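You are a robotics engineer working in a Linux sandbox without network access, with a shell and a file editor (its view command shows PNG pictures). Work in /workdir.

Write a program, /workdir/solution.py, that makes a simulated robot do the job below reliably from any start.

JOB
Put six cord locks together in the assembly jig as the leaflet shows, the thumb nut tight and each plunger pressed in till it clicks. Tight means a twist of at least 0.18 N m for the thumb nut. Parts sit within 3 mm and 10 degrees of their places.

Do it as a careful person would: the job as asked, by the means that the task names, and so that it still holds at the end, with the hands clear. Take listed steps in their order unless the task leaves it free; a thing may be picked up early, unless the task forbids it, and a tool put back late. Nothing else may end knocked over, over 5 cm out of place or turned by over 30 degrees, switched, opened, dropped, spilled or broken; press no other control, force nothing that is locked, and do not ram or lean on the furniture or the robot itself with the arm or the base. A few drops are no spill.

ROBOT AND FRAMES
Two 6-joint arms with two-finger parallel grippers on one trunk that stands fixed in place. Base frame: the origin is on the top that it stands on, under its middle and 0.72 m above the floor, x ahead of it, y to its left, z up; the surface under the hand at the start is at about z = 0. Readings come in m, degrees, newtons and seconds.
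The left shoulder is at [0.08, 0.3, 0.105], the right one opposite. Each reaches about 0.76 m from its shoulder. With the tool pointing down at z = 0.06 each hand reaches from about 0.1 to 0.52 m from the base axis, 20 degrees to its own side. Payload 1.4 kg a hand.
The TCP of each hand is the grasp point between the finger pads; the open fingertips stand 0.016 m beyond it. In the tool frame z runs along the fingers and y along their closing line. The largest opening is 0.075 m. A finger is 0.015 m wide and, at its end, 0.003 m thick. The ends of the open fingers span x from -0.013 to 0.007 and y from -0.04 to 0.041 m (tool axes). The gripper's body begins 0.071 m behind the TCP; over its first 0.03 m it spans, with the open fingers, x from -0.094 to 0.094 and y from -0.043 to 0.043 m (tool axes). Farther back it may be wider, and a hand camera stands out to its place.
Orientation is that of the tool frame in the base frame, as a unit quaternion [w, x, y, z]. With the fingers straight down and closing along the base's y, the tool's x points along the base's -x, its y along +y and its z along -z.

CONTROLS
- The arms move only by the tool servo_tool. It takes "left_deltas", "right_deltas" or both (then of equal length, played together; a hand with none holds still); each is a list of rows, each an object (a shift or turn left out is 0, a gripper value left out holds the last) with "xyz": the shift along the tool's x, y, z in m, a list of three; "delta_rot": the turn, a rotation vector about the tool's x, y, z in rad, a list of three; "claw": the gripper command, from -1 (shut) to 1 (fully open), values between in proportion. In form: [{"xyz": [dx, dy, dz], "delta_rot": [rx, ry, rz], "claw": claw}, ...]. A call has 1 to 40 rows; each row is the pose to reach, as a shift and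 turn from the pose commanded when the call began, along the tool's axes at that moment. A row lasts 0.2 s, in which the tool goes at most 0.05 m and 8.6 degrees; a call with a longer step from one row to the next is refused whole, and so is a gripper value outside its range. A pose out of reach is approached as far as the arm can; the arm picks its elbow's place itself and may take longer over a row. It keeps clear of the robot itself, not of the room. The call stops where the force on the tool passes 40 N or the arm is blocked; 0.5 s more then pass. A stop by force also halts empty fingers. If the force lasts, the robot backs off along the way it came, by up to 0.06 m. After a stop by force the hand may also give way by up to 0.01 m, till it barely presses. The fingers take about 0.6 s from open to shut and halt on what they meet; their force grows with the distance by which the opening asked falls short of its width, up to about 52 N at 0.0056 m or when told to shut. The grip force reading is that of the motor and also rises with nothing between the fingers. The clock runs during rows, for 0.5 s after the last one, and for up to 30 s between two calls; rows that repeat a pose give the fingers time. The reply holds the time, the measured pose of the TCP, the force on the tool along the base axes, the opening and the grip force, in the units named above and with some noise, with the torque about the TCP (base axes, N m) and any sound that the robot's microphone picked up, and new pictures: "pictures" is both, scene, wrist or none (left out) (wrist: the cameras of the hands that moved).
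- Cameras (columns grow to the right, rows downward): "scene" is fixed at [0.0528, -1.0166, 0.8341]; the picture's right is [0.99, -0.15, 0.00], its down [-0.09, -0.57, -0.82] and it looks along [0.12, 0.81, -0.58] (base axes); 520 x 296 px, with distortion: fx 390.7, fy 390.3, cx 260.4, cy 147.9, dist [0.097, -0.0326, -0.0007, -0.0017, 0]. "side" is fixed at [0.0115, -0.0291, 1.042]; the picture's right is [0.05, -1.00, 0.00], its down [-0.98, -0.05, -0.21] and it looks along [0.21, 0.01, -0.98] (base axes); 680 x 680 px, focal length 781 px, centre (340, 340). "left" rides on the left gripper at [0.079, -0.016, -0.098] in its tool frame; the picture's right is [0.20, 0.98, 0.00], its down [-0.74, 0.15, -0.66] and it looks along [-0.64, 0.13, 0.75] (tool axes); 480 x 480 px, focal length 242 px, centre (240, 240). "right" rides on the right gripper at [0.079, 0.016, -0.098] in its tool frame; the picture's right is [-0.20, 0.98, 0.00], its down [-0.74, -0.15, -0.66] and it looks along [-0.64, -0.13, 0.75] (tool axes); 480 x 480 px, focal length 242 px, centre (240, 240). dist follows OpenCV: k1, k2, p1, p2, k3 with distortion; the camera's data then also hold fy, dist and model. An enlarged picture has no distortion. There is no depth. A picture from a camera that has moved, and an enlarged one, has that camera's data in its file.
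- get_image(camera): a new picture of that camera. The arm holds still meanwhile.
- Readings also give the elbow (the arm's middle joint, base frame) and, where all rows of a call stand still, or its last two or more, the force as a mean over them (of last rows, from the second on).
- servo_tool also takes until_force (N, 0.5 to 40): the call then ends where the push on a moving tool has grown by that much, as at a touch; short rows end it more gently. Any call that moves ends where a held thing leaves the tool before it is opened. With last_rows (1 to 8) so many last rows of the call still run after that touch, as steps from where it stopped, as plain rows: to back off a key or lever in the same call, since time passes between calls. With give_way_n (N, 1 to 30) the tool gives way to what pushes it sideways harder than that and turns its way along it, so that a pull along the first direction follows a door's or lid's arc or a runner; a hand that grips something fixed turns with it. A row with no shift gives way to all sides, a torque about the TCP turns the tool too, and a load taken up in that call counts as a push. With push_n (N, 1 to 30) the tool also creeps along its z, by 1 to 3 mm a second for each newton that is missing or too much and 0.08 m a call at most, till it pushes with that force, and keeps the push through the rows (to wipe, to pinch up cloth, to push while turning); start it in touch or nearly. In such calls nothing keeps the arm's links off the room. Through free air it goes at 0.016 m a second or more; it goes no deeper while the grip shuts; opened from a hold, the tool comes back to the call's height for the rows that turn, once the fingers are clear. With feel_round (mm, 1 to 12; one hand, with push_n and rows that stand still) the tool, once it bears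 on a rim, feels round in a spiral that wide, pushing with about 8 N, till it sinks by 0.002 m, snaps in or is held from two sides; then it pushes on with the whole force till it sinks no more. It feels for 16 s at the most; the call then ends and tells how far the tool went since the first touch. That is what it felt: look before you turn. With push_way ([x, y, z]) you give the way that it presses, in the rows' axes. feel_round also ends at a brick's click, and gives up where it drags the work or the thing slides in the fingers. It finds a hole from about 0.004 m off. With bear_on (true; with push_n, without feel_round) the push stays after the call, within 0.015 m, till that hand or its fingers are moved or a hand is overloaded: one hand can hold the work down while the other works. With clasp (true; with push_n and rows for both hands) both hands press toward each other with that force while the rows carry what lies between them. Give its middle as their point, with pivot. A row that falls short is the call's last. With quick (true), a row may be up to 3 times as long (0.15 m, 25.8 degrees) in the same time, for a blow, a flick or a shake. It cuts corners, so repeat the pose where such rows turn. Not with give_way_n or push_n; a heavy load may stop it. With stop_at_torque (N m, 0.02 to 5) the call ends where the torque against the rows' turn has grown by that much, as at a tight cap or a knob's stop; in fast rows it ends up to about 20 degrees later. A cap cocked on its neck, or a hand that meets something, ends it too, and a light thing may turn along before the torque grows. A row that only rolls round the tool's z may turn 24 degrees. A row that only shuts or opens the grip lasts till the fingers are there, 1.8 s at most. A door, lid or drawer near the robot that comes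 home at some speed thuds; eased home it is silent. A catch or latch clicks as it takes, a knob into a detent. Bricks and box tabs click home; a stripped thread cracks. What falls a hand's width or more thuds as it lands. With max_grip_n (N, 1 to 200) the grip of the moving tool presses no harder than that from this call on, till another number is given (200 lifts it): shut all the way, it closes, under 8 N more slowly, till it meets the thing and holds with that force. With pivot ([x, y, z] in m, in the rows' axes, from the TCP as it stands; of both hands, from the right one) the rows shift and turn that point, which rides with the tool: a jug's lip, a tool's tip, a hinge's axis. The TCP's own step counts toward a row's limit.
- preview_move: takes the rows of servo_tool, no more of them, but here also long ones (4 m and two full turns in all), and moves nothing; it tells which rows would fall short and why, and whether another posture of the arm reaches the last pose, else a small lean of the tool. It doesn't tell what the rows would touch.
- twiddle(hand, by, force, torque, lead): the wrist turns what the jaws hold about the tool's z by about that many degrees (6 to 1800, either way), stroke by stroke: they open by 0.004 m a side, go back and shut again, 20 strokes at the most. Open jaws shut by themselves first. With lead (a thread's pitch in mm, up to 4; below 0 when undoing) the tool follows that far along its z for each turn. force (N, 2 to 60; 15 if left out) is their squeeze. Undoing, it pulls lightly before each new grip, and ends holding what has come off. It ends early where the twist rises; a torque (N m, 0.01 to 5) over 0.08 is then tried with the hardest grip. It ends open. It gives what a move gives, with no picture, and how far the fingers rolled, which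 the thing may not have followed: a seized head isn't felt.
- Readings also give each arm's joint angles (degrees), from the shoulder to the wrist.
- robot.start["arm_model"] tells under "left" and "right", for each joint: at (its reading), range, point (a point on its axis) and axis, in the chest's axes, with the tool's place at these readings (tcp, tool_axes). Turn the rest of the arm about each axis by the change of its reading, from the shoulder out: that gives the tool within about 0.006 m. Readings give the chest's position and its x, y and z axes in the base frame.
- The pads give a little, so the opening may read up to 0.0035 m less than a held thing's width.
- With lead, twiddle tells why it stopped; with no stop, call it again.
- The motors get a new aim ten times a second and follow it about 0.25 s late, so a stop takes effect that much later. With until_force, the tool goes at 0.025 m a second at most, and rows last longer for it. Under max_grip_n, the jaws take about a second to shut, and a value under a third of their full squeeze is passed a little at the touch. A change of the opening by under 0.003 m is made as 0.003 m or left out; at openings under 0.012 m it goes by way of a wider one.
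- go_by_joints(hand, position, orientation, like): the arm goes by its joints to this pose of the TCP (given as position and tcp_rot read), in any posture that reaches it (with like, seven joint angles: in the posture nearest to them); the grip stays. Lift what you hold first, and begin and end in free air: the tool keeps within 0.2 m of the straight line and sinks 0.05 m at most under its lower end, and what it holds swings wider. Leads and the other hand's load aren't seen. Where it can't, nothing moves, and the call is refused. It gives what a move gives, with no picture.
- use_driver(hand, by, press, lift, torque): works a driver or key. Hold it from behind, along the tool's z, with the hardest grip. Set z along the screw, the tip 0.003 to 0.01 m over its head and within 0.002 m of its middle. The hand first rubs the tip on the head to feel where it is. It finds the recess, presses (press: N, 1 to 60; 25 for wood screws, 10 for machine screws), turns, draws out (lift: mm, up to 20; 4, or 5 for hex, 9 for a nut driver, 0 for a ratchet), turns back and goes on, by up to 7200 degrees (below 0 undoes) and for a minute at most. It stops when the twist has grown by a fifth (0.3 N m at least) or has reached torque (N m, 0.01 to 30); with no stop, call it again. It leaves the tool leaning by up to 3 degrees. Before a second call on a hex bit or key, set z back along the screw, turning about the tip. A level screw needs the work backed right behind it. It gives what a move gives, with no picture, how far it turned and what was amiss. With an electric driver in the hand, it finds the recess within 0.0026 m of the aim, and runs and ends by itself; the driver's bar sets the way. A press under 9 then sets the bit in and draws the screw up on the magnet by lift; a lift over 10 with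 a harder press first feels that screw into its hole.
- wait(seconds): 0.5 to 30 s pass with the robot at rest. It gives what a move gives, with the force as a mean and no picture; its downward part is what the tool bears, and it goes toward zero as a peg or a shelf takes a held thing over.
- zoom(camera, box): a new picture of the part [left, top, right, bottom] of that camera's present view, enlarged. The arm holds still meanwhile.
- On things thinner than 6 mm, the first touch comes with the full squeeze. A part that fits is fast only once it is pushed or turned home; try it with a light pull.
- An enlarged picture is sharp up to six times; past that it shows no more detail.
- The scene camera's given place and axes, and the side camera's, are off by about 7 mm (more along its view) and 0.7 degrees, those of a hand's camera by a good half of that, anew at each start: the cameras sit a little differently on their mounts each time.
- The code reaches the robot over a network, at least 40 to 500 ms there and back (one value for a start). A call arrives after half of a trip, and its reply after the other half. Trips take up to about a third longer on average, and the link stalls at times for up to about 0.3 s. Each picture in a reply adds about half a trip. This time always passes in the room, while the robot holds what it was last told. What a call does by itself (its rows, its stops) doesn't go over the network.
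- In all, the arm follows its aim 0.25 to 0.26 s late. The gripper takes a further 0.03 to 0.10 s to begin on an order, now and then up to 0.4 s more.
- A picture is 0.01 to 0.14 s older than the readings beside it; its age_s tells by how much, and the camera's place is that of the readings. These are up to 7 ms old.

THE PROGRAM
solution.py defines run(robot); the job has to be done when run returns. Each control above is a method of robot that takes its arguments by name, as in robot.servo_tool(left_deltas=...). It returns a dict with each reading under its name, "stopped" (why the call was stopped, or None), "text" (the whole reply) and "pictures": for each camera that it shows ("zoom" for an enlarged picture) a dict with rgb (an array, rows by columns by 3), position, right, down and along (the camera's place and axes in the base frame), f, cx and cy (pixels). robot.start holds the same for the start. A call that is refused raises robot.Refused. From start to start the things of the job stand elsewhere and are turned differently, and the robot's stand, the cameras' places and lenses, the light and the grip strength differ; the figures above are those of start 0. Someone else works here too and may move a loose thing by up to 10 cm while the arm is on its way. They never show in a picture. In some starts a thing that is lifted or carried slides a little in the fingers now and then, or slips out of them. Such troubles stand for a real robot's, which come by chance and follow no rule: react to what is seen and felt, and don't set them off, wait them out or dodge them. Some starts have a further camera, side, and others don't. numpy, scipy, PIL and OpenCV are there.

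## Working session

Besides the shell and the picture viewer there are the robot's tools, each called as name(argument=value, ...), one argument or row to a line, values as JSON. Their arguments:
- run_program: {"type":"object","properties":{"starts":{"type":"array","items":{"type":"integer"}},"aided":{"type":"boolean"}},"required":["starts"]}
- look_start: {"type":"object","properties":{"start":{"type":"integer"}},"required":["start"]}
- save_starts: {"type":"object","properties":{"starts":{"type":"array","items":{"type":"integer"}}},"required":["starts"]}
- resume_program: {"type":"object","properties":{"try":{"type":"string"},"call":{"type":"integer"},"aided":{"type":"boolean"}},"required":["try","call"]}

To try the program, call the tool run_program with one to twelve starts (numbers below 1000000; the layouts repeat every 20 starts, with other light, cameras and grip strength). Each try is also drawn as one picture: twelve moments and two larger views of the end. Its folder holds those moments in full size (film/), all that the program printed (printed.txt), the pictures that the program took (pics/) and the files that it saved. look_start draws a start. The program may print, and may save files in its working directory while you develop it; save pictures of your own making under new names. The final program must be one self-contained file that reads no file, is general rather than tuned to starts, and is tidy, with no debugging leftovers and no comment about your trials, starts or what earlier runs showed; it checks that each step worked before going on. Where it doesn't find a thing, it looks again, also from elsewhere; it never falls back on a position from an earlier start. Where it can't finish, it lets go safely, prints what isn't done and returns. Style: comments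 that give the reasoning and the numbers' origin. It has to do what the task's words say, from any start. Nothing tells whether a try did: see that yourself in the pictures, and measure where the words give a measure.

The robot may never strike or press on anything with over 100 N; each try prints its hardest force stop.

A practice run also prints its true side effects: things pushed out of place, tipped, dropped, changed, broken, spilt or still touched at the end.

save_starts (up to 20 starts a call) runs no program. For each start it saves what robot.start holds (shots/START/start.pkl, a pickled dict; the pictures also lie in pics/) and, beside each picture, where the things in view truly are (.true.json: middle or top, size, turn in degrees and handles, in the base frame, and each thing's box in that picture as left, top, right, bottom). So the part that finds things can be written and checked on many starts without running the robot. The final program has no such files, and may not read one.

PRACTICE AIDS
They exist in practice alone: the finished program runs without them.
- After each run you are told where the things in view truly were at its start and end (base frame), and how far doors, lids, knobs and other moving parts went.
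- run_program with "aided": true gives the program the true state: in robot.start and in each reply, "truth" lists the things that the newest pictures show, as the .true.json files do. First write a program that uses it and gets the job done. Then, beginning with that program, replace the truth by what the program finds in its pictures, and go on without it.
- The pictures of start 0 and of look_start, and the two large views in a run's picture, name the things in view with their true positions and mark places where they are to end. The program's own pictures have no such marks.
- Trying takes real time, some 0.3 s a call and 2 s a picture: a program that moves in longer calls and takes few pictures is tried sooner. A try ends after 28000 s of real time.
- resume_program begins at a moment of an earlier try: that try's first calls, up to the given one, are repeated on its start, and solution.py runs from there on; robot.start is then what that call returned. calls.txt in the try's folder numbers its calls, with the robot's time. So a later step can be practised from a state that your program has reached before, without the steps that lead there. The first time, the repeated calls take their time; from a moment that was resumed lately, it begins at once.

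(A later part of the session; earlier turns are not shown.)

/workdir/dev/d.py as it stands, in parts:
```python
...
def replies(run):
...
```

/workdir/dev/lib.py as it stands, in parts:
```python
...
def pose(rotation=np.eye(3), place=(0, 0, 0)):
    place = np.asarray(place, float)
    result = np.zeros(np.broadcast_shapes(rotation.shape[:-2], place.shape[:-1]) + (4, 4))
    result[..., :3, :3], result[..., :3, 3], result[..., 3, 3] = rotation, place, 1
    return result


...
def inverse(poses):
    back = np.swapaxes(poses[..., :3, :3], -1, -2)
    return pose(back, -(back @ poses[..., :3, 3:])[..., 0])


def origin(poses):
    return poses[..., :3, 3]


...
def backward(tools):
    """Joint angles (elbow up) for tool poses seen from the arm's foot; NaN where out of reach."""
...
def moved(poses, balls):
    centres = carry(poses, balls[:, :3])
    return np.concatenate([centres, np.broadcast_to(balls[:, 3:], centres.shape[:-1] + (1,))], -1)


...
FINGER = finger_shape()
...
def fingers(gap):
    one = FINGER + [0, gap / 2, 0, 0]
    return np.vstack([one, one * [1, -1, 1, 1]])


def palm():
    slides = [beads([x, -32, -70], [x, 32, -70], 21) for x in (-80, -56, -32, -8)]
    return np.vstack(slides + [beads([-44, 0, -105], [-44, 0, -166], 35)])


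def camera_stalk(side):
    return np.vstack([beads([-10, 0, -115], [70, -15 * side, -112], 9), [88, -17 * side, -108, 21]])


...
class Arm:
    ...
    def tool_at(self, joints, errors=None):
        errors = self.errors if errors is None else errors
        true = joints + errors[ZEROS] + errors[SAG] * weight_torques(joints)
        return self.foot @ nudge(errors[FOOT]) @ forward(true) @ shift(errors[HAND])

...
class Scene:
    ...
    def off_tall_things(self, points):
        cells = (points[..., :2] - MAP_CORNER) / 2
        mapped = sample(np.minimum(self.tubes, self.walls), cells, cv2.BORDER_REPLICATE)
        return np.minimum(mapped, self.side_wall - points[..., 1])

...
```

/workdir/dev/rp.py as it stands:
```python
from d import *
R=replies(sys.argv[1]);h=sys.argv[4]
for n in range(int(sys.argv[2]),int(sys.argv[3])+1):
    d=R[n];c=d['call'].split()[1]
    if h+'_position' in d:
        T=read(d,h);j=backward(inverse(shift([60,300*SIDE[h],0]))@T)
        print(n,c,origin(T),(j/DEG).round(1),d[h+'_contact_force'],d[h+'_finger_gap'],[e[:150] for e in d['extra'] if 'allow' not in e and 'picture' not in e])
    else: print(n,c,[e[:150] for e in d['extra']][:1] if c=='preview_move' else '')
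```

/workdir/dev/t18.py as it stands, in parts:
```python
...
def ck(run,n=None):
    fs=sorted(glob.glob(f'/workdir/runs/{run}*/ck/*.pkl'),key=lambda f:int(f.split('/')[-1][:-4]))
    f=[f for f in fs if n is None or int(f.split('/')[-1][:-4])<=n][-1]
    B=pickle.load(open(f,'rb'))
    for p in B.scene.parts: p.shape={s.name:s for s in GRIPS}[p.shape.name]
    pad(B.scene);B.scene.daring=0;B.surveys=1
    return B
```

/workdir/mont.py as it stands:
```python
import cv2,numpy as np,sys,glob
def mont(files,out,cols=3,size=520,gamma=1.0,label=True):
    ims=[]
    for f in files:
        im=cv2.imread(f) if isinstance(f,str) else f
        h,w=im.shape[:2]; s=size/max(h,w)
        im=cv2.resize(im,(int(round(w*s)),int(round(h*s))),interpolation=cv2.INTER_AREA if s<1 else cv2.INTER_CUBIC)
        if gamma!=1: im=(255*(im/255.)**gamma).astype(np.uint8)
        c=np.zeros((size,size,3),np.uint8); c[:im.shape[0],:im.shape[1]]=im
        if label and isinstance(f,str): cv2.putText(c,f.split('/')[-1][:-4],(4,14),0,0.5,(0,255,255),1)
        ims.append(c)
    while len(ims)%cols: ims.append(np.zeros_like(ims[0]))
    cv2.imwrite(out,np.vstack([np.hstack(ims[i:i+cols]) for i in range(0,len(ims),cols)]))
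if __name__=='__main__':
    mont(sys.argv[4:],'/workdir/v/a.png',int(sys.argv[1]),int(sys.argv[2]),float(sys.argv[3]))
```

```bash
cd /workdir && W=170 ./lg 056_start5090 1342 1800 'lag\|line ' | head -90
```

```text
1342 DROP plunger jig [306.62 -7.72 66.27] [29.01 -89.38 66.27]
1352 head 18.00 0.15
1355 pinch 0.00 [1.23 -0.76 0.56]
1487 TROUBLE dropped for practice
1487 move plunger [503.99 -177.23 6.05] 40.43 right False [-0.99 -0. 0.1 ]
1492 track 0.50 0.53 [-2.85 1.32 -0.1 ]
1494 track 0.03 0.19 [0.87 0.59 0.11]
1497 track 0.00 0.00 [4.3 5.88 0.96]
1497 down [0.2 0.5 -0.25]
1501 hold 11.50 0.99 [-1. -0.29 0.13] [5.36 1.4 -3.57]
1509 inspect [289.72 -130.36 6.35] 0.00 ('plunger', ([288.96, -131.07, 6.05]), (84.0), np.float64(0.77))
1509 move plunger [288.96 -131.07 6.05] 27.39 left False [-0.99 0. 0.1 ]
1514 track 0.90 0.71 [-1.56 -0.23 -0.01]
1516 track 0.88 0.70 [-0.2 -0.26 -0.01]
1521 track 0.87 0.55 [0.5 1.05 0.03]
1523 track 0.86 0.54 [0.91 0.26 0.01]
1523 down [-0.67 -0.71 0.34]
1528 hold 11.70 0.74 [-0.45 0.2 0.01] [-3.99 1.89 -1.73]
1544 inspect [210.83 -90.89 13.45] 0.00 ('plunger', ([199.66, -75.96, 6.05]), (83.0), np.float64(0.87))
1544 move plunger [199.66 -75.96 6.05] 19.87 right False [-0.99 0. 0.1 ]
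1548 track 0.86 0.83 [-0.55 -0.63 -0.01]
1552 track 0.81 0.74 [0.16 -0.13 0. ]
1552 down [-0.71 -0.06 -0.28]
1557 hold 11.50 0.76 [0.12 -0.18 0.8 ] [2.25 1.25 1.56]
1566 inspect [168.86 19.46 11.18] 0.00 ('plunger', ([167.4 , 19.52, 10.6 ]), (0.0), np.float64(0.89))
1566 move plunger [167.4 19.52 10.6 ] 2.38 left True [0. 0. 1.]
1571 track 0.66 0.95 [1.44 -3.61 0.24]
1573 track 0.68 0.94 [0.42 0.2 0.01]
1576 track 0.68 0.94 [0.75 0.53 0.01]
1576 down [-0.95 -0.37 0.03]
1580 hold 11.50 0.99 [0.52 0.45 0.03] [-0.66 1.02 2.32]
1589 at [-0.15 -0.12 -0.57] 2.00
1594 head 22.00 0.53
1601 press 0 [-0.71 0.57 -1.79] 3.90 False
1602 press 3 [-0.25 0.8 -2.18] 3.30 False
1603 press 6 [-0.19 0.38 -2.59] 5.60 False
1604 press 9 [0.25 0.86 -2.88] 8.00 False
1605 press 12 [-0.4 0.29 -3.09] 10.70 False
1606 press 15 [0.05 0.72 -3.47] 11.20 False
1607 press 18 [-0.73 -0.06 -4.36] 12.60 True
1611 head 22.25 0.71
1611 move plunger [500.58 -123.29 6.05] 27.94 right False [-0.99 0. 0.1 ]
1615 track 0.81 0.73 [1.51 1.49 0.24]
1617 track 0.84 0.61 [-0.18 -0.16 -0.03]
1624 track 0.79 0.53 [-0.37 -0.55 -0.08]
1624 down [0.58 1.05 0.93]
1629 hold 11.50 0.97 [-2.67 0.09 0.7 ] [-2.81 0.02 2.05]
1637 inspect [209.77 -90.07 6.71] 0.00 ('plunger', ([210.49, -91. , 6.05]), (83.0), np.float64(0.74))
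1637 move plunger [210.49 -91. 6.05] 17.89 right False [-0.99 0. 0.1 ]
1641 track 0.86 0.81 [-1.01 -0.59 0.01]
1643 track 0.85 0.80 [-0.74 0.61 -0.01]
1647 track 0.75 0.65 [0.04 -0.14 0. ]
1647 down [-0.09 0.04 -0.12]
1652 hold 11.50 0.76 [5.04 1.1 -6.75] [3.68 63.08 6.39]
1662 inspect [166.99 29.96 12.1 ] 0.00 ('plunger', ([163.81, 37.16, 10.6 ]), (0.0), np.float64(0.9))
1662 move plunger [163.81 37.16 10.6 ] 2.63 left True [-0. -0. 1.]
1668 track 0.67 0.95 [1.35 -3.24 0.21]
1670 track 0.69 0.95 [-0.01 0.03 -0. ]
1673 track 0.67 0.93 [0.85 0.36 0.03]
1675 track 0.67 0.96 [0.34 0.37 -0. ]
1675 down [0.12 -0.28 -0.36]
1679 hold 11.50 0.96 [-0.41 0.28 -0.03] [0.69 0.89 1.01]
1684 at [-0.4 -0.84 -1.01] 0.70
1689 head 24.75 0.80
1694 press 0 [0. -0.14 -1.79] 2.90 False
1695 press 3 [-0.27 0.74 -2.28] 7.70 False
1696 press 6 [0.01 0.67 -2.68] 6.90 False
1697 press 9 [-0.31 0.4 -3.26] 6.90 False
1698 press 12 [-0.65 0.32 -3.65] 11.80 False
1699 press 15 [-0.19 0.53 -3.95] 12.90 False
1700 press 18 [-0.85 0.79 -4.23] 15.20 False
1701 press 21 [0.08 0.64 -5.31] 16.10 True
1705 head 23.50 0.77
1705 move plunger [157.45 -63.91 5.83] 30.00 right False [0. 0.98 0.19]
1713 track 0.85 0.81 [-1.31 0.3 0.03]
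1716 track 0.86 0.78 [0.74 -0.42 -0.02]
1727 track 0.82 0.67 [0.53 -0.22 -0.01]
1730 track 0.82 0.63 [0.41 0.07 -0. ]
1733 track 0.82 0.56 [0.28 -0.26 -0.01]
1740 inspect [158.12 -64.4 5.8 ] 0.00 ('plunger', ([157.19, -63.75, 5.83]), (78.0), np.float64(0.77))
1740 TROUBLE something is in the way of the right hand
1740 move plunger [157.19 -63.75 5.83] 26.27 right False [0. 0.98 0.19]
1745 track 0.85 0.87 [-0.82 -0.1 0.01]
1748 track 0.84 0.82 [-0.23 0.13 0.01]
1757 inspect [156.07 -63.8 5.84] 0.00 ('plunger', ([157.54, -63.66, 5.83]), (79.0), np.float64(0.78))
1757 TROUBLE something is in the way of the right hand
1757 move plunger [157.54 -63.66 5.83] 25.82 right False [0. 0.98 0.19]
1762 track 0.85 0.87 [-1.35 -0.18 0.01]
1765 track 0.84 0.82 [-0.07 0.25 0.01]
1774 inspect [156.05 -63.69 5.85] 0.00 ('plunger', ([157.15, -63.51, 5.83]), (79.0), np.float64(0.76))
```

```bash
cd /workdir && W=170 ./lg 056_start5063 1195 1830 'lag\|line \|press' | head -80; cat dev/vv.py dev/pp.py dev/pt.py
```

```text
1195 DROP plunger jig [267.02 34.56 59.12] [-6.09 16.31 59.12]
1202 head 18.00 0.10
1205 pinch 0.00 [0.69 -0.54 -0.28]
1269 TROUBLE dropped for practice
1269 move plunger [291.95 -195.31 6.05] 29.13 right False [-0.99 -0. 0.1 ]
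1274 track 0.87 0.84 [-0.03 0.67 0.03]
1277 track 0.83 0.77 [-0.19 -0.37 -0.04]
1277 down [0.1 0.41 -0.27]
1282 hold 11.40 1.00 [-0.58 -0.09 -0.03] [-5.11 -2.16 1.04]
1296 inspect [140.32 -89.99 6.7 ] 0.00 ('plunger', ([139.51, -90.35, 6.05]), (84.0), np.float64(0.93))
1296 move plunger [139.51 -90.35 6.05] 17.09 right False [-0.99 -0. 0.1 ]
1302 track 0.86 0.78 [1.71 -0.31 -0.01]
1305 track 0.87 0.83 [-0.44 0. 0.01]
1312 track 0.83 0.70 [-0.33 -0.1 0.01]
1312 down [-0.09 0.23 -0.13]
1319 hold 11.50 0.86 [3.31 0.98 -4.85] [2.76 57.86 6.93]
1329 inspect [165.72 -1.4 12.33] 0.00 ('plunger', ([165.2 , 3.21, 10.6 ]), (0.0), np.float64(0.95))
1329 move plunger [165.2 3.21 10.6 ] 2.86 left True [0. -0. 1.]
1335 track 0.70 0.98 [0.14 -3.02 0.16]
1337 track 0.70 0.95 [0.97 0.41 0.02]
1344 track 0.70 0.95 [0.51 0.19 0.02]
1344 down [-0.26 -0.43 -0.08]
1348 hold 11.50 1.00 [-0.87 0.28 -0.07] [1. 0.84 1.07]
1355 at [1.06 -0.58 0.11] 2.20
1360 head 21.75 0.80
1375 head 21.25 0.79
1375 move plunger [218.03 -83.59 6.05] 36.53 right False [-0.99 -0. 0.1 ]
1379 track 0.73 0.85 [0.72 -0.44 0.1 ]
1381 track 0.73 0.83 [1.06 -0.96 0.17]
1383 track 0.75 0.85 [-0.21 -0.02 -0.02]
1386 track 0.68 0.80 [-0.38 0.69 -0.11]
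1386 down [0.62 -0.96 -0.32]
1390 hold 11.40 0.95 [-0.11 0.04 0.02] [-0.24 -0.32 0.48]
1399 inspect [170.52 10. 6.35] 0.00 ('plunger', ([169.29, 10.62, 6.05]), (83.0), np.float64(0.8))
1399 move plunger [169.29 10.62 6.05] 27.42 left False [-0.99 0. 0.1 ]
1406 track 0.80 0.86 [-0.17 -3.01 0.84]
1408 track 0.81 0.87 [0.61 0.13 -0.01]
1411 track 0.83 0.79 [3.66 0.37 0.01]
1411 down [0.46 -0.61 -0.24]
1417 hold 11.40 1.00 [0.4 3.2 -0.33] [-0.09 4.26 -1.69]
1432 inspect [138.42 97.6 13.39] 0.00 ('plunger', ([143.34, 101. , 10.6 ]), (0.0), np.float64(0.76))
1432 move plunger [143.34 101. 10.6 ] 2.15 left True [0. -0. 1.]
1436 track 0.73 0.97 [-0.33 -1.67 0.08]
1438 track 0.69 0.98 [-0.47 -0.5 0.04]
1440 track 0.69 0.98 [-0.04 0.29 -0.02]
1447 track 0.79 0.93 [0.2 -0.25 0.01]
1447 down [-0.55 0.22 -0.24]
1451 hold 11.50 0.94 [0.11 0.39 0. ] [0.23 0.78 -0.27]
1463 head 29.50 0.17
1466 pinch 6.20 [-0.19 1.86 0.44]
1470 inspect [142.02 99.21 13.02] 0.00 ('plunger', ([143.12, 106. , 6.05]), (84.0), np.float64(0.9))
1470 TROUBLE something is in the way of the left hand
1470 move plunger [143.12 106. 6.05] 17.03 left False [-0.99 0. 0.1 ]
1477 track 0.89 0.74 [1.94 1. 0. ]
1480 track 0.88 0.82 [0.35 0.1 -0. ]
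1485 track 0.84 0.73 [-0.35 -0.5 -0. ]
1485 down [0.71 0.48 -0.59]
1492 hold 11.40 0.70 [1.28 0.25 -0.26] [2.05 -5.78 3.09]
1506 inspect [140.24 99.95 11.3 ] 0.00 ('plunger', ([140.21, 102.07, 10.6 ]), (0.0), np.float64(0.8))
1506 move plunger [140.21 102.07 10.6 ] 2.14 left True [0. 0. 1.]
1510 track 0.69 0.96 [0.78 -0.4 0.02]
1512 track 0.71 0.97 [0.43 0.18 -0.02]
1514 track 0.70 0.96 [-1.08 -0.38 0.04]
1525 track 0.81 0.95 [0.46 -0.26 0.01]
1525 down [-0.58 0.65 -0.01]
1530 hold 11.40 0.95 [0.27 0.44 0.01] [0.89 1.44 0. ]
1544 head 30.50 0.22
1547 pinch 6.20 [-0.87 2.1 0.53]
1586 inspect [128. 125. 0.] 0.00 ('plunger', ([125.99, 121.32, 6.05]), (83.0), np.float64(0.66))
1600 TROUBLE something is in the way of the left hand
1600 move plunger [401.84 143.65 5.83] 25.72 left False [-0. 0.98 0.19]
1604 track 0.79 0.67 [-0.33 -0.11 -0.03]
1606 track 0.77 0.65 [0.14 0.74 0.04]
1611 track 0.75 0.58 [0.65 0.69 0.09]
1611 down [-0.31 -0.64 -0.66]
1615 hold 11.50 0.86 [-0.07 0.45 -0.01] [-3.42 -2.59 0.09]
1623 inspect [270.11 310.14 6.79] 0.00 ('plunger', ([269. , 310.12, 5.83]), (78.0), np.float64(0.88))
1623 move plunger [269. 310.12 5.83] 16.84 left False [-0. 0.98 0.19]
1626 track 0.81 0.97 [0.63 0.09 0.01]
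1629 track 0.77 0.89 [0.28 0.51 0. ]
from d import *
import sys
run=sys.argv[1];ims=[]
for n in sys.argv[2].split(','):
    for f in sorted(glob.glob(f'/workdir/runs/{run}/v/{n if "*" in n else "%04d_*"%int(n)}.jpg')): ims.append(cv2.imread(f)[...,::-1])
show(ims,int(sys.argv[3]) if len(sys.argv)>3 else 4,int(sys.argv[4]) if len(sys.argv)>4 else 360,.8)
from d import *
import os
run,a,b=sys.argv[1],int(sys.argv[2]),int(sys.argv[3]);kind=sys.argv[4] if len(sys.argv)>4 else 'zoom'
cols=int(sys.argv[5]) if len(sys.argv)>5 else 8;size=int(sys.argv[6]) if len(sys.argv)>6 else 200
fs=sorted((int(os.path.basename(f).split('_')[0]),f) for f in glob.glob(f'/workdir/runs/{run}/pics/*_{kind}*.png'))
ims=[]
for n,f in fs:
    if a<=n<=b:
        im=cv2.imread(f)[...,::-1].copy();cv2.putText(im,str(n),(3,44),0,1.6,(255,255,0),3);ims.append(im)
print(len(ims));show(ims,cols,size)
"""pt.py RUN x y z from to [mm]: crops of all pictures showing a point"""
from d import *
import os,json
run=sys.argv[1];P=np.array(sys.argv[2:5],float)/1000;a,b=int(sys.argv[5]),int(sys.argv[6]);mm=float(sys.argv[7]) if len(sys.argv)>7 else 50
fs=sorted((int(os.path.basename(f).split('_')[0]),f) for f in glob.glob(f'/workdir/runs/{run}/pics/*.png'))
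ims=[]
for n,f in fs:
    if a<=n<=b:
        c=json.load(open(f[:-3]+'json'));d=P-c['position'];z=d@c['along']
        if z<.03 or length(d)>.3: continue
        u,v=c['f']*(d@c['right'])/z+c['cx'],c['f']*(d@c['down'])/z+c['cy']
        if not(0<u<480 and 0<v<480): continue
        s=int(c['f']*mm/1000/z)
        im=cv2.resize(cv2.getRectSubPix(cv2.imread(f)[...,::-1].copy(),(s,s),(u,v)),(480,480),interpolation=2)
        cv2.putText(im,str(n),(3,44),0,1.6,(255,255,0),3);ims.append(im)
k=max(1,-(-len(ims)//40));print(len(ims));show(ims[::k],*((10,160) if len(ims)>12 else (4,360)))
```

```bash
cd /workdir && W=170 ./lg 056_start5090 1705 1830 'zzz' | head -60; cd dev; python3 rp.py 056_start5090 1745 1756 right; python3 vv.py 056_start5090 '1730,1733,1740,1748,1765,1782' 3 360
```

```text
1705 head 23.50 0.77
1705 move plunger [157.45 -63.91 5.83] 30.00 right False [0. 0.98 0.19]
1713 track 0.85 0.81 [-1.31 0.3 0.03]
1715 lag [-0.59 0.16 -1.05]
1716 track 0.86 0.78 [0.74 -0.42 -0.02]
1718 lag [-0.06 -0.28 -1.39]
1720 lag [0.65 -0.42 -1.83]
1722 lag [0.99 -0.51 -2.05]
1724 lag [2.03 -1.1 -1.87]
1726 lag [2.02 -1.14 -1.89]
1727 track 0.82 0.67 [0.53 -0.22 -0.01]
1729 lag [3.04 -1.4 -1.69]
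1730 track 0.82 0.63 [0.41 0.07 -0. ]
1732 lag [4.74 -0.59 -1.41]
1733 track 0.82 0.56 [0.28 -0.26 -0.01]
1735 lag [6.6 -0.11 -1.13]
1737 lag [2.09 -0.25 0.33]
1740 inspect [158.12 -64.4 5.8 ] 0.00 ('plunger', ([157.19, -63.75, 5.83]), (78.0), np.float64(0.77))
1740 TROUBLE something is in the way of the right hand
1740 move plunger [157.19 -63.75 5.83] 26.27 right False [0. 0.98 0.19]
1745 track 0.85 0.87 [-0.82 -0.1 0.01]
1747 lag [0.19 0.61 -0.33]
1748 track 0.84 0.82 [-0.23 0.13 0.01]
1750 lag [0.92 0.56 -3.5 ]
1752 lag [1.83 1.01 -5.96]
1754 lag [0.59 1.04 1.13]
1757 inspect [156.07 -63.8 5.84] 0.00 ('plunger', ([157.54, -63.66, 5.83]), (79.0), np.float64(0.78))
1757 TROUBLE something is in the way of the right hand
1757 move plunger [157.54 -63.66 5.83] 25.82 right False [0. 0.98 0.19]
1762 track 0.85 0.87 [-1.35 -0.18 0.01]
1764 lag [0.02 0.41 -0.92]
1765 track 0.84 0.82 [-0.07 0.25 0.01]
1767 lag [0.14 0.87 -4.18]
1769 lag [0.93 1.83 -6.83]
1771 lag [-0.11 1.24 1.93]
1774 inspect [156.05 -63.69 5.85] 0.00 ('plunger', ([157.15, -63.51, 5.83]), (79.0), np.float64(0.76))
1774 TROUBLE something is in the way of the right hand
1774 move plunger [157.15 -63.51 5.83] 26.50 right False [0. 0.98 0.19]
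1779 track 0.85 0.87 [-0.76 -0.35 -0. ]
1781 lag [-0.67 0.61 -1.14]
1782 track 0.84 0.87 [-0.11 -0.07 -0. ]
1784 lag [-0.39 1.37 -4.52]
1786 lag [0.16 2.83 -7.19]
1788 lag [-0.61 1.55 0.63]
1791 inspect [156.24 -63.99 5.83] 0.00 ('plunger', ([157.28, -63.65, 5.83]), (78.0), np.float64(0.75))
1791 TROUBLE something is in the way of the right hand
1791 move plunger [157.28 -63.65 5.83] 26.24 right False [0. 0.98 0.19]
1796 track 0.84 0.87 [-1.28 -0.1 0.01]
1798 lag [-0.19 -0.07 -3.06]
1800 lag [0.2 0.16 -6.12]
1802 lag [0.49 1.64 0.93]
1805 inspect [155.94 -63.83 5.84] 0.00 ('plunger', ([157.01, -63.39, 5.83]), (79.0), np.float64(0.75))
1805 TROUBLE something is in the way of the right hand
1805 move plunger [157.01 -63.39 5.83] 26.73 right False [0. 0.98 0.19]
1810 track 0.85 0.85 [-1.11 -0.45 0. ]
1812 lag [-0.53 -0.06 -1.22]
1813 track 0.85 0.86 [0.16 -0.28 -0.01]
1815 lag [-0.39 0.11 -4.41]
1817 lag [0.13 0.29 -8.29]
1819 lag [-0.31 -0.46 0.43]
1745 zoom 
1746 preview_move ['every row is in reach']
1747 servo_tool [162.1 -88.9  45.7] [ 83.3  14.4  24.6 -21.7 -15.   53. ] [2.1 2.3 0.4] 0.0248 []
1748 zoom 
1749 preview_move ['every row is in reach']
1750 servo_tool [161.2 -88.1  33.1] [ 83.6  15.5  26.2 -24.7 -15.1  52.7] [ 1.2  3.4 11.7] 0.0246 []
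1751 preview_move ['every row is in reach']
1752 servo_tool [161.  -88.6  29.9] [ 83.3  15.7  26.6 -25.4 -14.5  53.2] [ 2.9  3.4 20.7] 0.0246 []
1753 preview_move ['every row is in reach']
1754 servo_tool [160.6 -89.7  50.7] [ 83.5  13.5  24.3 -20.7 -14.7  53. ] [-0.5  0.3 -1.4] 0.0248 []
1755 preview_move ['every row is in reach']
1756 servo_tool [143.6 -54.3  72.1] [ 77.3  11.1  15.6 -20.9   0.1  38.8] [-0.7  0.3 -1.3] 0.0745 []
```

View /workdir/v/a.png

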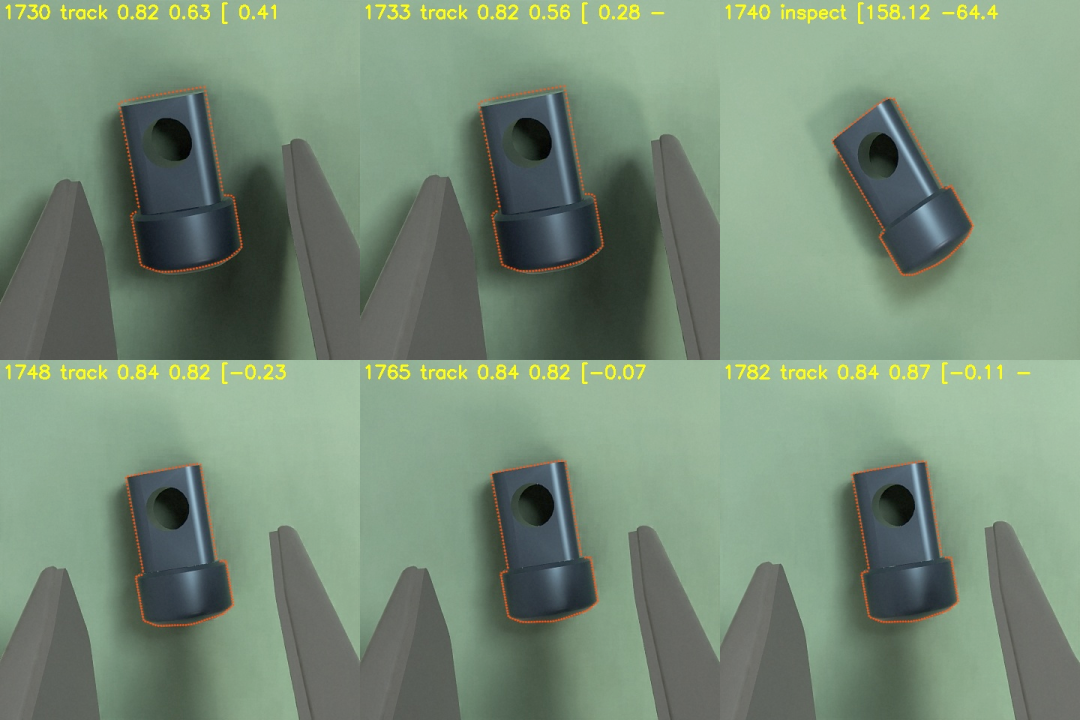

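```bash
cd /workdir && ls runs/056_start5090/film runs/056_start5090/ck | tail -42 | tr '\n' ' '; cd dev; cat t74.py; cat t18.py | head -30; python3 rp.py 056_start5090 1711 1737 right | grep servo
```

```text
1822.pkl 1836.pkl 1850.pkl 1869.pkl 1892.pkl 1909.pkl 1923.pkl 1943.pkl 1963.pkl 223.pkl 254.pkl 300.pkl 329.pkl 418.pkl 487.pkl 525.pkl 548.pkl 571.pkl 617.pkl 650.pkl 749.pkl 791.pkl 816.pkl 847.pkl 871.pkl 900.pkl 950.pkl 973.pkl  runs/056_start5090/film: 00_0s.png 01_51s.png 02_148s.png 03_234s.png 04_459s.png 05_704s.png 06_973s.png 07_1198s.png 08_1638s.png 09_2021s.png 10_2621s.png 11_2759s.png from t18 import *
lib.note=lambda *a,**k:None
B=ck('053_start214521',1275);S=B.scene;part=B.loose(PLUNGER)[0];jig,(yaws,heights)=S.jig,RELEASES[PLUNGER]
goals=[(jig@flat(0,y,yaw*DEG,z),c) for y in B.vacant(PLUNGER)[:1] for yaw in yaws for z,c in heights]
print(part.middle,S.off_tall_things(part.middle),S.off_tall_things(carry(part.place,PLUNGER.points)).min())
for k in range(3):
  T=Transfer(S,B.arms,part,goals,B.luck)
  try: m=T.plan();print(S.daring,m.cost,m.width,(part.place@m.grip)[:3,1:].T.ravel())
  except Trouble as e: print(e)
for side in (None,unit(Z+.5*Y)):
  a,j=plan_look(S,B.arms,part.middle,side);c=a.tool_at(j)@a.mount();print(unit(origin(c)-part.middle),S.sight_room(part.middle,c))
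from d import *
def ck(run,n=None):
    fs=sorted(glob.glob(f'/workdir/runs/{run}*/ck/*.pkl'),key=lambda f:int(f.split('/')[-1][:-4]))
    f=[f for f in fs if n is None or int(f.split('/')[-1][:-4])<=n][-1]
    B=pickle.load(open(f,'rb'))
    for p in B.scene.parts: p.shape={s.name:s for s in GRIPS}[p.shape.name]
    pad(B.scene);B.scene.daring=0;B.surveys=1
    return B
1711 servo_tool [ 259.8 -189.2  117.5] [ 39.3  -3.1  20.  -18.4  -6.9  28.1] [-2.1 -1.  -0.6] 0.0246 []
1712 servo_tool [164.3 -89.1  47.3] [ 81.7  12.3  25.3 -22.8 -13.2  54.3] [-0.8 -2.5  0.3] 0.0246 []
1715 servo_tool [162.6 -89.2  45.4] [ 82.1  12.4  25.7 -23.1 -13.1  54.6] [-1.4 -3.   0.4] 0.0246 []
1718 servo_tool [162.  -89.   29.2] [ 82.1  13.6  28.  -27.1 -12.9  54.6] [0.4 0.4 0.9] 0.0246 []
1720 servo_tool [161.8 -89.3  26.8] [ 81.9  14.1  28.1 -27.3 -12.5  54.9] [-0.9 -1.4  4.7] 0.0246 []
1722 servo_tool [161.8 -89.3  26.8] [ 81.9  14.1  28.1 -27.3 -12.5  54.9] [-0.5 -2.9  5.8] 0.0246 []
1724 servo_tool [161.1 -88.8  26.4] [ 82.1  14.3  28.  -27.2 -12.5  54.8] [ 0.  -2.6  7.8] 0.0246 []
1726 servo_tool [161.8 -89.1  26.4] [ 81.9  14.2  28.  -27.3 -12.5  54.8] [-0.4 -1.   9.3] 0.0246 []
1729 servo_tool [162.  -89.3  26.2] [ 81.9  13.9  28.3 -27.7 -12.5  54.6] [-0.9  1.2 10.5] 0.0246 []
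1732 servo_tool [161.7 -90.3  26.1] [ 81.7  14.1  28.2 -27.4 -12.3  54.2] [-3.4 -1.5  8. ] 0.0246 []
1735 servo_tool [161.8 -90.2  26.1] [ 81.7  14.2  28.1 -27.3 -12.3  54.3] [-1.8  1.3 10.6] 0.0246 []
1737 servo_tool [159.9 -90.   47.7] [ 82.8  12.4  25.5 -22.5 -13.5  52.7] [-0.7 -3.9 -1.1] 0.0246 []
```

View /workdir/runs/056_start5090/film.png

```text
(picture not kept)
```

```bash
cd /workdir/dev && cat d.py rp.py && cat > t80.py <<'E'
from t18 import *
B=ck('056_start5090',1757);S=B.scene;a=B.arms[1]
R=replies('056_start5090')
for n in (1718,1720,1735,1747,1750,1752,1767,1800,1817):
    r=R[n];w,x,y,z=r['right_tcp_rot'];T=pose(Rotation.from_quat([x,y,z,w]).as_matrix(),np.array(r['right_position'])*1000)
    j=backward(inverse(a.foot)@T);t=a.tool_at(j)
    b=moved(t,np.vstack([fingers(24.6),palm(),camera_stalk(-1)]));k=(b[:,2]-b[:,3]).argmin()
    print(n,origin(t),t[:3,2],t[:3,0],b[k],(b[:,2]-b[:,3]).min(),r['right_contact_force'],r['right_wrist_torque'])
    p=moved(t,palm());print('   palm',p[(p[:,2]-p[:,3]).argmin()], moved(t,FINGER)[-1], S.off_tall_things(b[:,:3]).min())
E
python3 t80.py
```

```text
import sys,pickle,glob,time; sys.path[:0]=['/workdir/dev','/workdir']
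import lib
from lib import *
from mont import mont
np.set_printoptions(precision=2,suppress=True,linewidth=190)
def survey(n): return pickle.load(open(sorted(glob.glob(f'/workdir/runs/*_start{n}/d.pkl'))[-1],'rb'))
def show(ims,cols=4,size=400,gamma=.8,out='a'): mont([np.ascontiguousarray(i[...,::-1]) if i.ndim==3 else cv2.cvtColor(np.clip(i,0,255).astype(np.uint8),8) for i in ims],f'/workdir/v/{out}.png',cols,size,gamma)
def draw(v,S,T,txt='',crop=300):
    im=v.rgb.copy()
    if S is None: c=(240,240)
    else:
        P,N,o=S.edges(v,T);px=v.pixels(carry(T,P));c=tuple(px.mean(0))
        for p in px: cv2.circle(im,tuple((p*16).astype(int)),14,(255,60,0),-1,16,4)
    im=cv2.getRectSubPix(im,(crop,crop),c);cv2.putText(im,txt,(3,24),0,.8,(255,255,0),2);return im
def noted(run,pat):
    out=[]
    for f in sorted(glob.glob(f'/workdir/runs/{run}*/v/{pat}*.pkl')):
        v,n,T=pickle.load(open(f,'rb'));out.append((v,{s.name:s for s in GRIPS}.get(n),T))
    return out
def replies(run):
    import re,ast
    out={}
    for l in open(glob.glob(f'/workdir/runs/{run}*/replies.txt')[0]):
        n=int(l.split()[0]);d={'call':l.split(' || ')[0],'extra':[]}
        for f in l.split(' || ',1)[1].strip().split(' | '):
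            k,_,v=f.partition(': ')
            try: d[k]=np.array(ast.literal_eval(v))
            except Exception: d['extra'].append(f)
        out[n]=d
    return out
def read(d,h):
    w,x,y,z=d[h+'_tcp_rot'];return pose(Rotation.from_quat([x,y,z,w]).as_matrix(),d[h+'_position']*1000)
SURVEYS=sorted(glob.glob('/workdir/runs/*/s.pkl'))
def cal(f):
    B,views,tips=pickle.load(open(f,'rb'));B.calibration=Calibration(B.arms,views,tips);return B,B.calibration,tips
def overlay(C,v):
    im=v.rgb.copy()
    for (n,size),P,c in zip(FIXTURES.items(),C.fixtures.values(),[(255,0,0),(0,0,255),(255,0,255)]):
        W=carry(P,top_rim(*size)[0]);W=W[v.scale(W)<20]
        for p in v.pixels(W): cv2.circle(im,tuple((np.clip(p,-99,999)*16).astype(int)),24,c,-1,16,4)
    return im
View.mat=Arm.mat=np.float32([-.26,-.15,4.7])
_cal=cal
def cal(f):
    import os
    B,C,tips=_cal(f)
    for a in B.arms:
        p=f[:-5]+f'pics/000_{a.hand}.png'
        if 'mat' not in a.__dict__ and os.path.exists(p):
            a.mat=mat_tints(cv2.imread(p)[...,::-1])
            for v in C.views:
                if v.arm is a: v.mat=a.mat
    return B,C,tips

def pad(S):
    k=MAP_SIZE[0]//2-S.walls.shape[1]
    S.walls,S.tubes=(np.pad(F,((0,0),(k,0)),'edge') for F in (S.walls,S.tubes))
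Arm.focal=242.1
_place=View.place
def _pl(s,play=0):
    if not hasattr(s,'given'): s.given=s.arm.foot@forward(s.joints)@s.arm.given_mount
    _place(s,play)
View.place=_pl
from d import *
R=replies(sys.argv[1]);h=sys.argv[4]
for n in range(int(sys.argv[2]),int(sys.argv[3])+1):
    d=R[n];c=d['call'].split()[1]
    if h+'_position' in d:
        T=read(d,h);j=backward(inverse(shift([60,300*SIDE[h],0]))@T)
        print(n,c,origin(T),(j/DEG).round(1),d[h+'_contact_force'],d[h+'_finger_gap'],[e[:150] for e in d['extra'] if 'allow' not in e and 'picture' not in e])
    else: print(n,c,[e[:150] for e in d['extra']][:1] if c=='preview_move' else '')
1718 [151.33 -59.8   23.41] [ 0.22 -0.17 -0.96] [ 0.75 -0.6   0.27] [141.58 -69.63   7.76   1.52] 6.239997721153321 [0.4 0.4 0.9] [-0.01 -0.02 -0.01]
   palm [ 56.09 -25.22  68.78  21.  ] [56.97 -7.95 49.34  6.  ] 99.0
1720 [151.26 -60.1   20.88] [ 0.21 -0.17 -0.96] [ 0.75 -0.6   0.27] [158.57 -48.38   5.19   1.52] 3.678171514680983 [-0.9 -1.4  4.7] [ 0.32  0.51 -0.11]
   palm [96.21 24.85 66.45 21.  ] [57.11 -8.09 47.27  6.  ] 99.0
1735 [151.42 -61.01  20.08] [ 0.2  -0.18 -0.96] [ 0.75 -0.61  0.27] [158.87 -49.39   4.39   1.52] 2.876739625130636 [-1.8  1.3 10.6] [ 0.75  0.95 -0.04]
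   palm [97.59 24.67 65.75 21.  ] [58.03 -7.74 46.62  6.  ] 99.0
1747 [150.73 -60.29  38.63] [ 0.25 -0.21 -0.95] [ 0.74 -0.59  0.33] [158.73 -49.14  22.86   1.52] 21.341860787701574 [2.1 2.3 0.4] [-0.02  0.04  0.05]
   palm [93.7  26.19 78.54 21.  ] [55.5  -7.51 58.9   6.  ] 99.0
1750 [149.82 -59.51  26.07] [ 0.25 -0.2  -0.95] [ 0.74 -0.59  0.32] [157.88 -48.29  10.38   1.52] 8.866092340713744 [ 1.2  3.4 11.7] [ 0.8   1.18 -0.19]
   palm [92.74 26.81 66.25 21.  ] [54.57 -6.76 46.31  6.  ] 99.0
1752 [149.78 -59.95  22.9 ] [ 0.24 -0.2  -0.95] [ 0.75 -0.59  0.32] [157.65 -48.72   7.12   1.52] 5.605327151271183 [ 2.9  3.4 20.7] [ 1.27  1.92 -0.35]
   palm [92.95 26.29 63.6  21.  ] [54.64 -7.36 44.07  6.  ] 99.0
1767 [150.44 -59.88  26.28] [ 0.26 -0.2  -0.95] [ 0.74 -0.59  0.33] [141.38 -70.27  10.57   1.52] 9.059041853250905 [ 0.3 -0.3 12.3] [ 0.68  1.03 -0.22]
   palm [ 53.32 -24.    66.34  21.  ] [55.   -7.41 46.37  6.  ] 99.0
1800 [150.15 -59.74  23.56] [ 0.25 -0.2  -0.95] [ 0.74 -0.59  0.32] [158.11 -48.49   7.85   1.52] 6.336731390844799 [ 4.3  0.1 21.7] [ 1.38  2.01 -0.38]
   palm [93.22 26.45 64.23 21.  ] [54.97 -7.1  44.42  6.  ] 99.0
1817 [149.98 -60.17  24.06] [ 0.25 -0.21 -0.94] [ 0.74 -0.59  0.33] [158.02 -49.08   8.28   1.52] 6.760141028100952 [ 3.5  1.3 22.8] [ 1.42  2.17 -0.47]
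   palm [92.87 26.43 63.57 21.  ] [54.71 -7.32 43.92  6.  ] 99.0
```

```bash
cd /workdir && W=170 ./lg 056_start5063 1451 1470; W=170 ./lg 056_start5063 1195 1269; cd dev; python3 pp.py 056_start5063 1451 1464 '' 4 360
```

```text
1451 hold 11.50 0.94 [0.11 0.39 0. ] [0.23 0.78 -0.27]
1453 lag [0.15 -0.75 -2.61]
1454 lag [1.18 -5.09 -3.41]
1455 lag [-0.57 -1.57 0.98]
1458 lag [0.98 -0.02 -0.43]
1460 lag [0.4 -0.65 0.64]
1463 head 29.50 0.17
1465 lag [0.86 0.12 -0.04]
1466 pinch 6.20 [-0.19 1.86 0.44]
1468 lag [-0.86 -1.03 1.22]
1470 inspect [142.02 99.21 13.02] 0.00 ('plunger', ([143.12, 106. , 6.05]), (84.0), np.float64(0.9))
1470 TROUBLE something is in the way of the left hand
1470 move plunger [143.12 106. 6.05] 17.03 left False [-0.99 0. 0.1 ]
1195 DROP plunger jig [267.02 34.56 59.12] [-6.09 16.31 59.12]
1199 lag [-0.02 -1.23 0.89]
1202 head 18.00 0.10
1204 lag [-0.5 0.31 -0.51]
1205 pinch 0.00 [0.69 -0.54 -0.28]
1207 lag [-1.25 0.54 2.08]
1269 TROUBLE dropped for practice
1269 move plunger [291.95 -195.31 6.05] 29.13 right False [-0.99 -0. 0.1 ]
3
```

View /workdir/v/a.png

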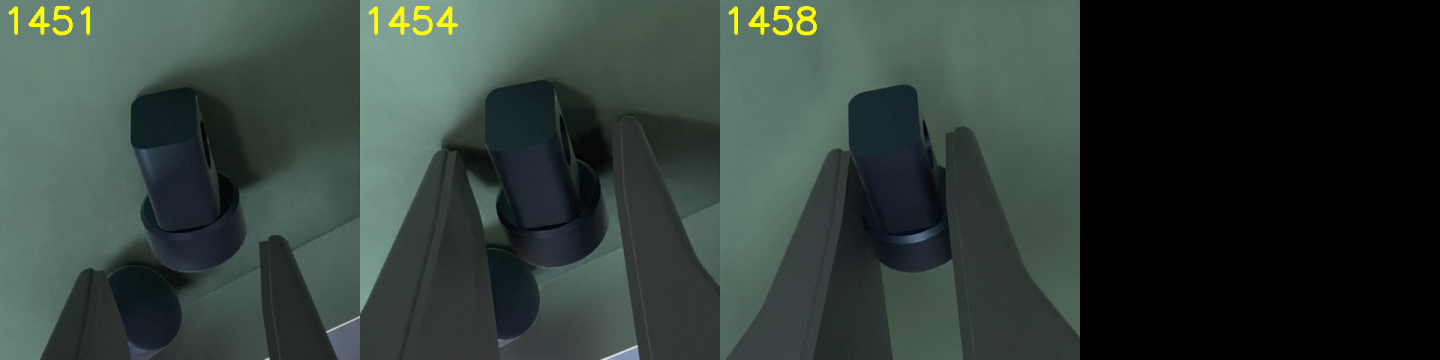

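```bash
cd /workdir/dev; python3 vv.py 056_start5063 '1202,1360,1463,1544' 4 400; cat rig.py
```

```text
"""dev harness: counts calls, keeps truth, checkpoints."""
import pickle,os,time,numpy as np
np.set_printoptions(precision=2,suppress=True,linewidth=190)
T0=time.time();CAP=[4000]
class Spy:
    def __init__(s,robot,n=0): s.r=robot;s.n=n;s.truth={};s.start=robot.start;s.Refused=robot.Refused;s.last=[];SPY[0]=s
    def __reduce__(s): return (str,('',))
    def __getattr__(s,k):
        def f(**kw):
            if time.time()-T0>CAP[0]: raise SystemError('time cap')
            s.n+=1;r=getattr(s.r,k)(**kw)
            open('replies.txt','a').write('%d %s %s || %s\n'%(s.n,k,{a:(len(b),b[-1]) if 'deltas' in a else b for a,b in kw.items()},r.get('text','').replace('\n',' | ')))
            if r.get('truth'): s.last=r['truth']
            return r
        return f
    def near(s,name,p):
        c=[t for t in s.last if name in t['name']]
        if not c: return None
        t=min(c,key=lambda t:np.linalg.norm(np.array(t['centre'])*1000-p));return (np.array(t['centre'])*1000).round(1),t.get('yaw'),t.get('tilt')
def save(B):
    os.makedirs('ck',exist_ok=True);V=B.calibration.views;B.calibration.views=[];R=[a.reply for a in B.arms]
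    for a in B.arms: a.reply=None
    pickle.dump(B,open('ck/%d.pkl'%B.robot.n,'wb'));B.calibration.views=V
    for a,r in zip(B.arms,R): a.reply=r
def load(robot,run,n):
    B=pickle.load(open(f'/workdir/runs/{run}/ck/{n}.pkl','rb'));B.robot=Spy(robot,n)
    for a in B.arms: a.robot=B.robot;a.refused=getattr(a,'refused',[])
    r=robot.start if 'left_position' in robot.start else B.robot.wait(seconds=.5)
    for a in B.arms:
        old=a.read;a.note(r)
        if abs(old-a.read).max()>1: print('DIVERGED',a.hand,(old-a.read)[:3,3]);a.aim=a.read
    import lib
    for p in B.scene.parts:
        p.shape={s.name:s for s in lib.GRIPS}[p.shape.name]
        if 'place' in p.__dict__: p.place=p.__dict__.pop('place')
    J=lib.Job.__new__(lib.Job);lib.Bench.__init__,I=(lambda s,r:None),lib.Bench.__init__;luck=B.luck;lib.Job.__init__(B,None);B.luck=luck;lib.Bench.__init__=I
    B.scene.daring=0;B.surveys=1
    import cv2
    for a in B.arms:
        if not hasattr(a,'mat'): a.mat=lib.mat_tints(cv2.imread(f'/workdir/runs/{run}/pics/000_{a.hand}.png')[...,::-1])
    return B
SPY=[None];LB=[];STOP=[1e9];NT=[];NI=[0]
def note(*a,view=None,views=None):
    import cv2,lib
    n=SPY[0].n if SPY[0] else 0
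    if a[0]=='TROUBLE':
        NT.append(1)
        if len(NT)>14: CAP[0]=0
        if LB: save(LB[0])
    if a[0]=='inspect':
        NI[0]=0 if a[-1] else NI[0]+1
        if NI[0]>400: CAP[0]=0
    if a[0]=='SURVEY':
        R=[x.reply for x in a[1].arms]
        for x in a[1].arms: x.reply=None
        pickle.dump(a[1:],open('s.pkl','wb'))
        for x,r in zip(a[1].arms,R): x.reply=r
        return
    if a[0]=='CHECKPOINT': save(a[1]);LB[:]=[a[1]];CAP[0]*=n<STOP[0];a=('ck','%.0f'%time.process_time())
    s=' '.join('%.2f'%x if isinstance(x,(float,np.floating)) else str(x) for x in a)
    open('log.txt','a').write(f'{n} {s}\n')
    for k,(v,S,T) in enumerate([view] if view else [(v,*views[1:]) for v in views[0]] if views else []):
        a=(a[0].rstrip('01234')+str(k),) if views else a
        os.makedirs('v',exist_ok=True);im=v.rgb.copy()
        if S is not None:
            for p in v.pixels(lib.carry(T,S.edges(v,T)[0])): cv2.circle(im,tuple((np.clip(p,-99,999)*16).astype(int)),12,(255,60,0),-1,16,4)
        cv2.putText(im,f'{n} {s[:24]}',(3,24),0,.8,(255,255,0),2);cv2.imwrite('v/%04d_%s.jpg'%(n,a[0]),im[...,::-1])
        arm,v.arm=v.arm,None;pickle.dump((v,S and S.name,T),open('v/%04d_%s.pkl'%(n,a[0]),'wb'));v.arm=arm
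```

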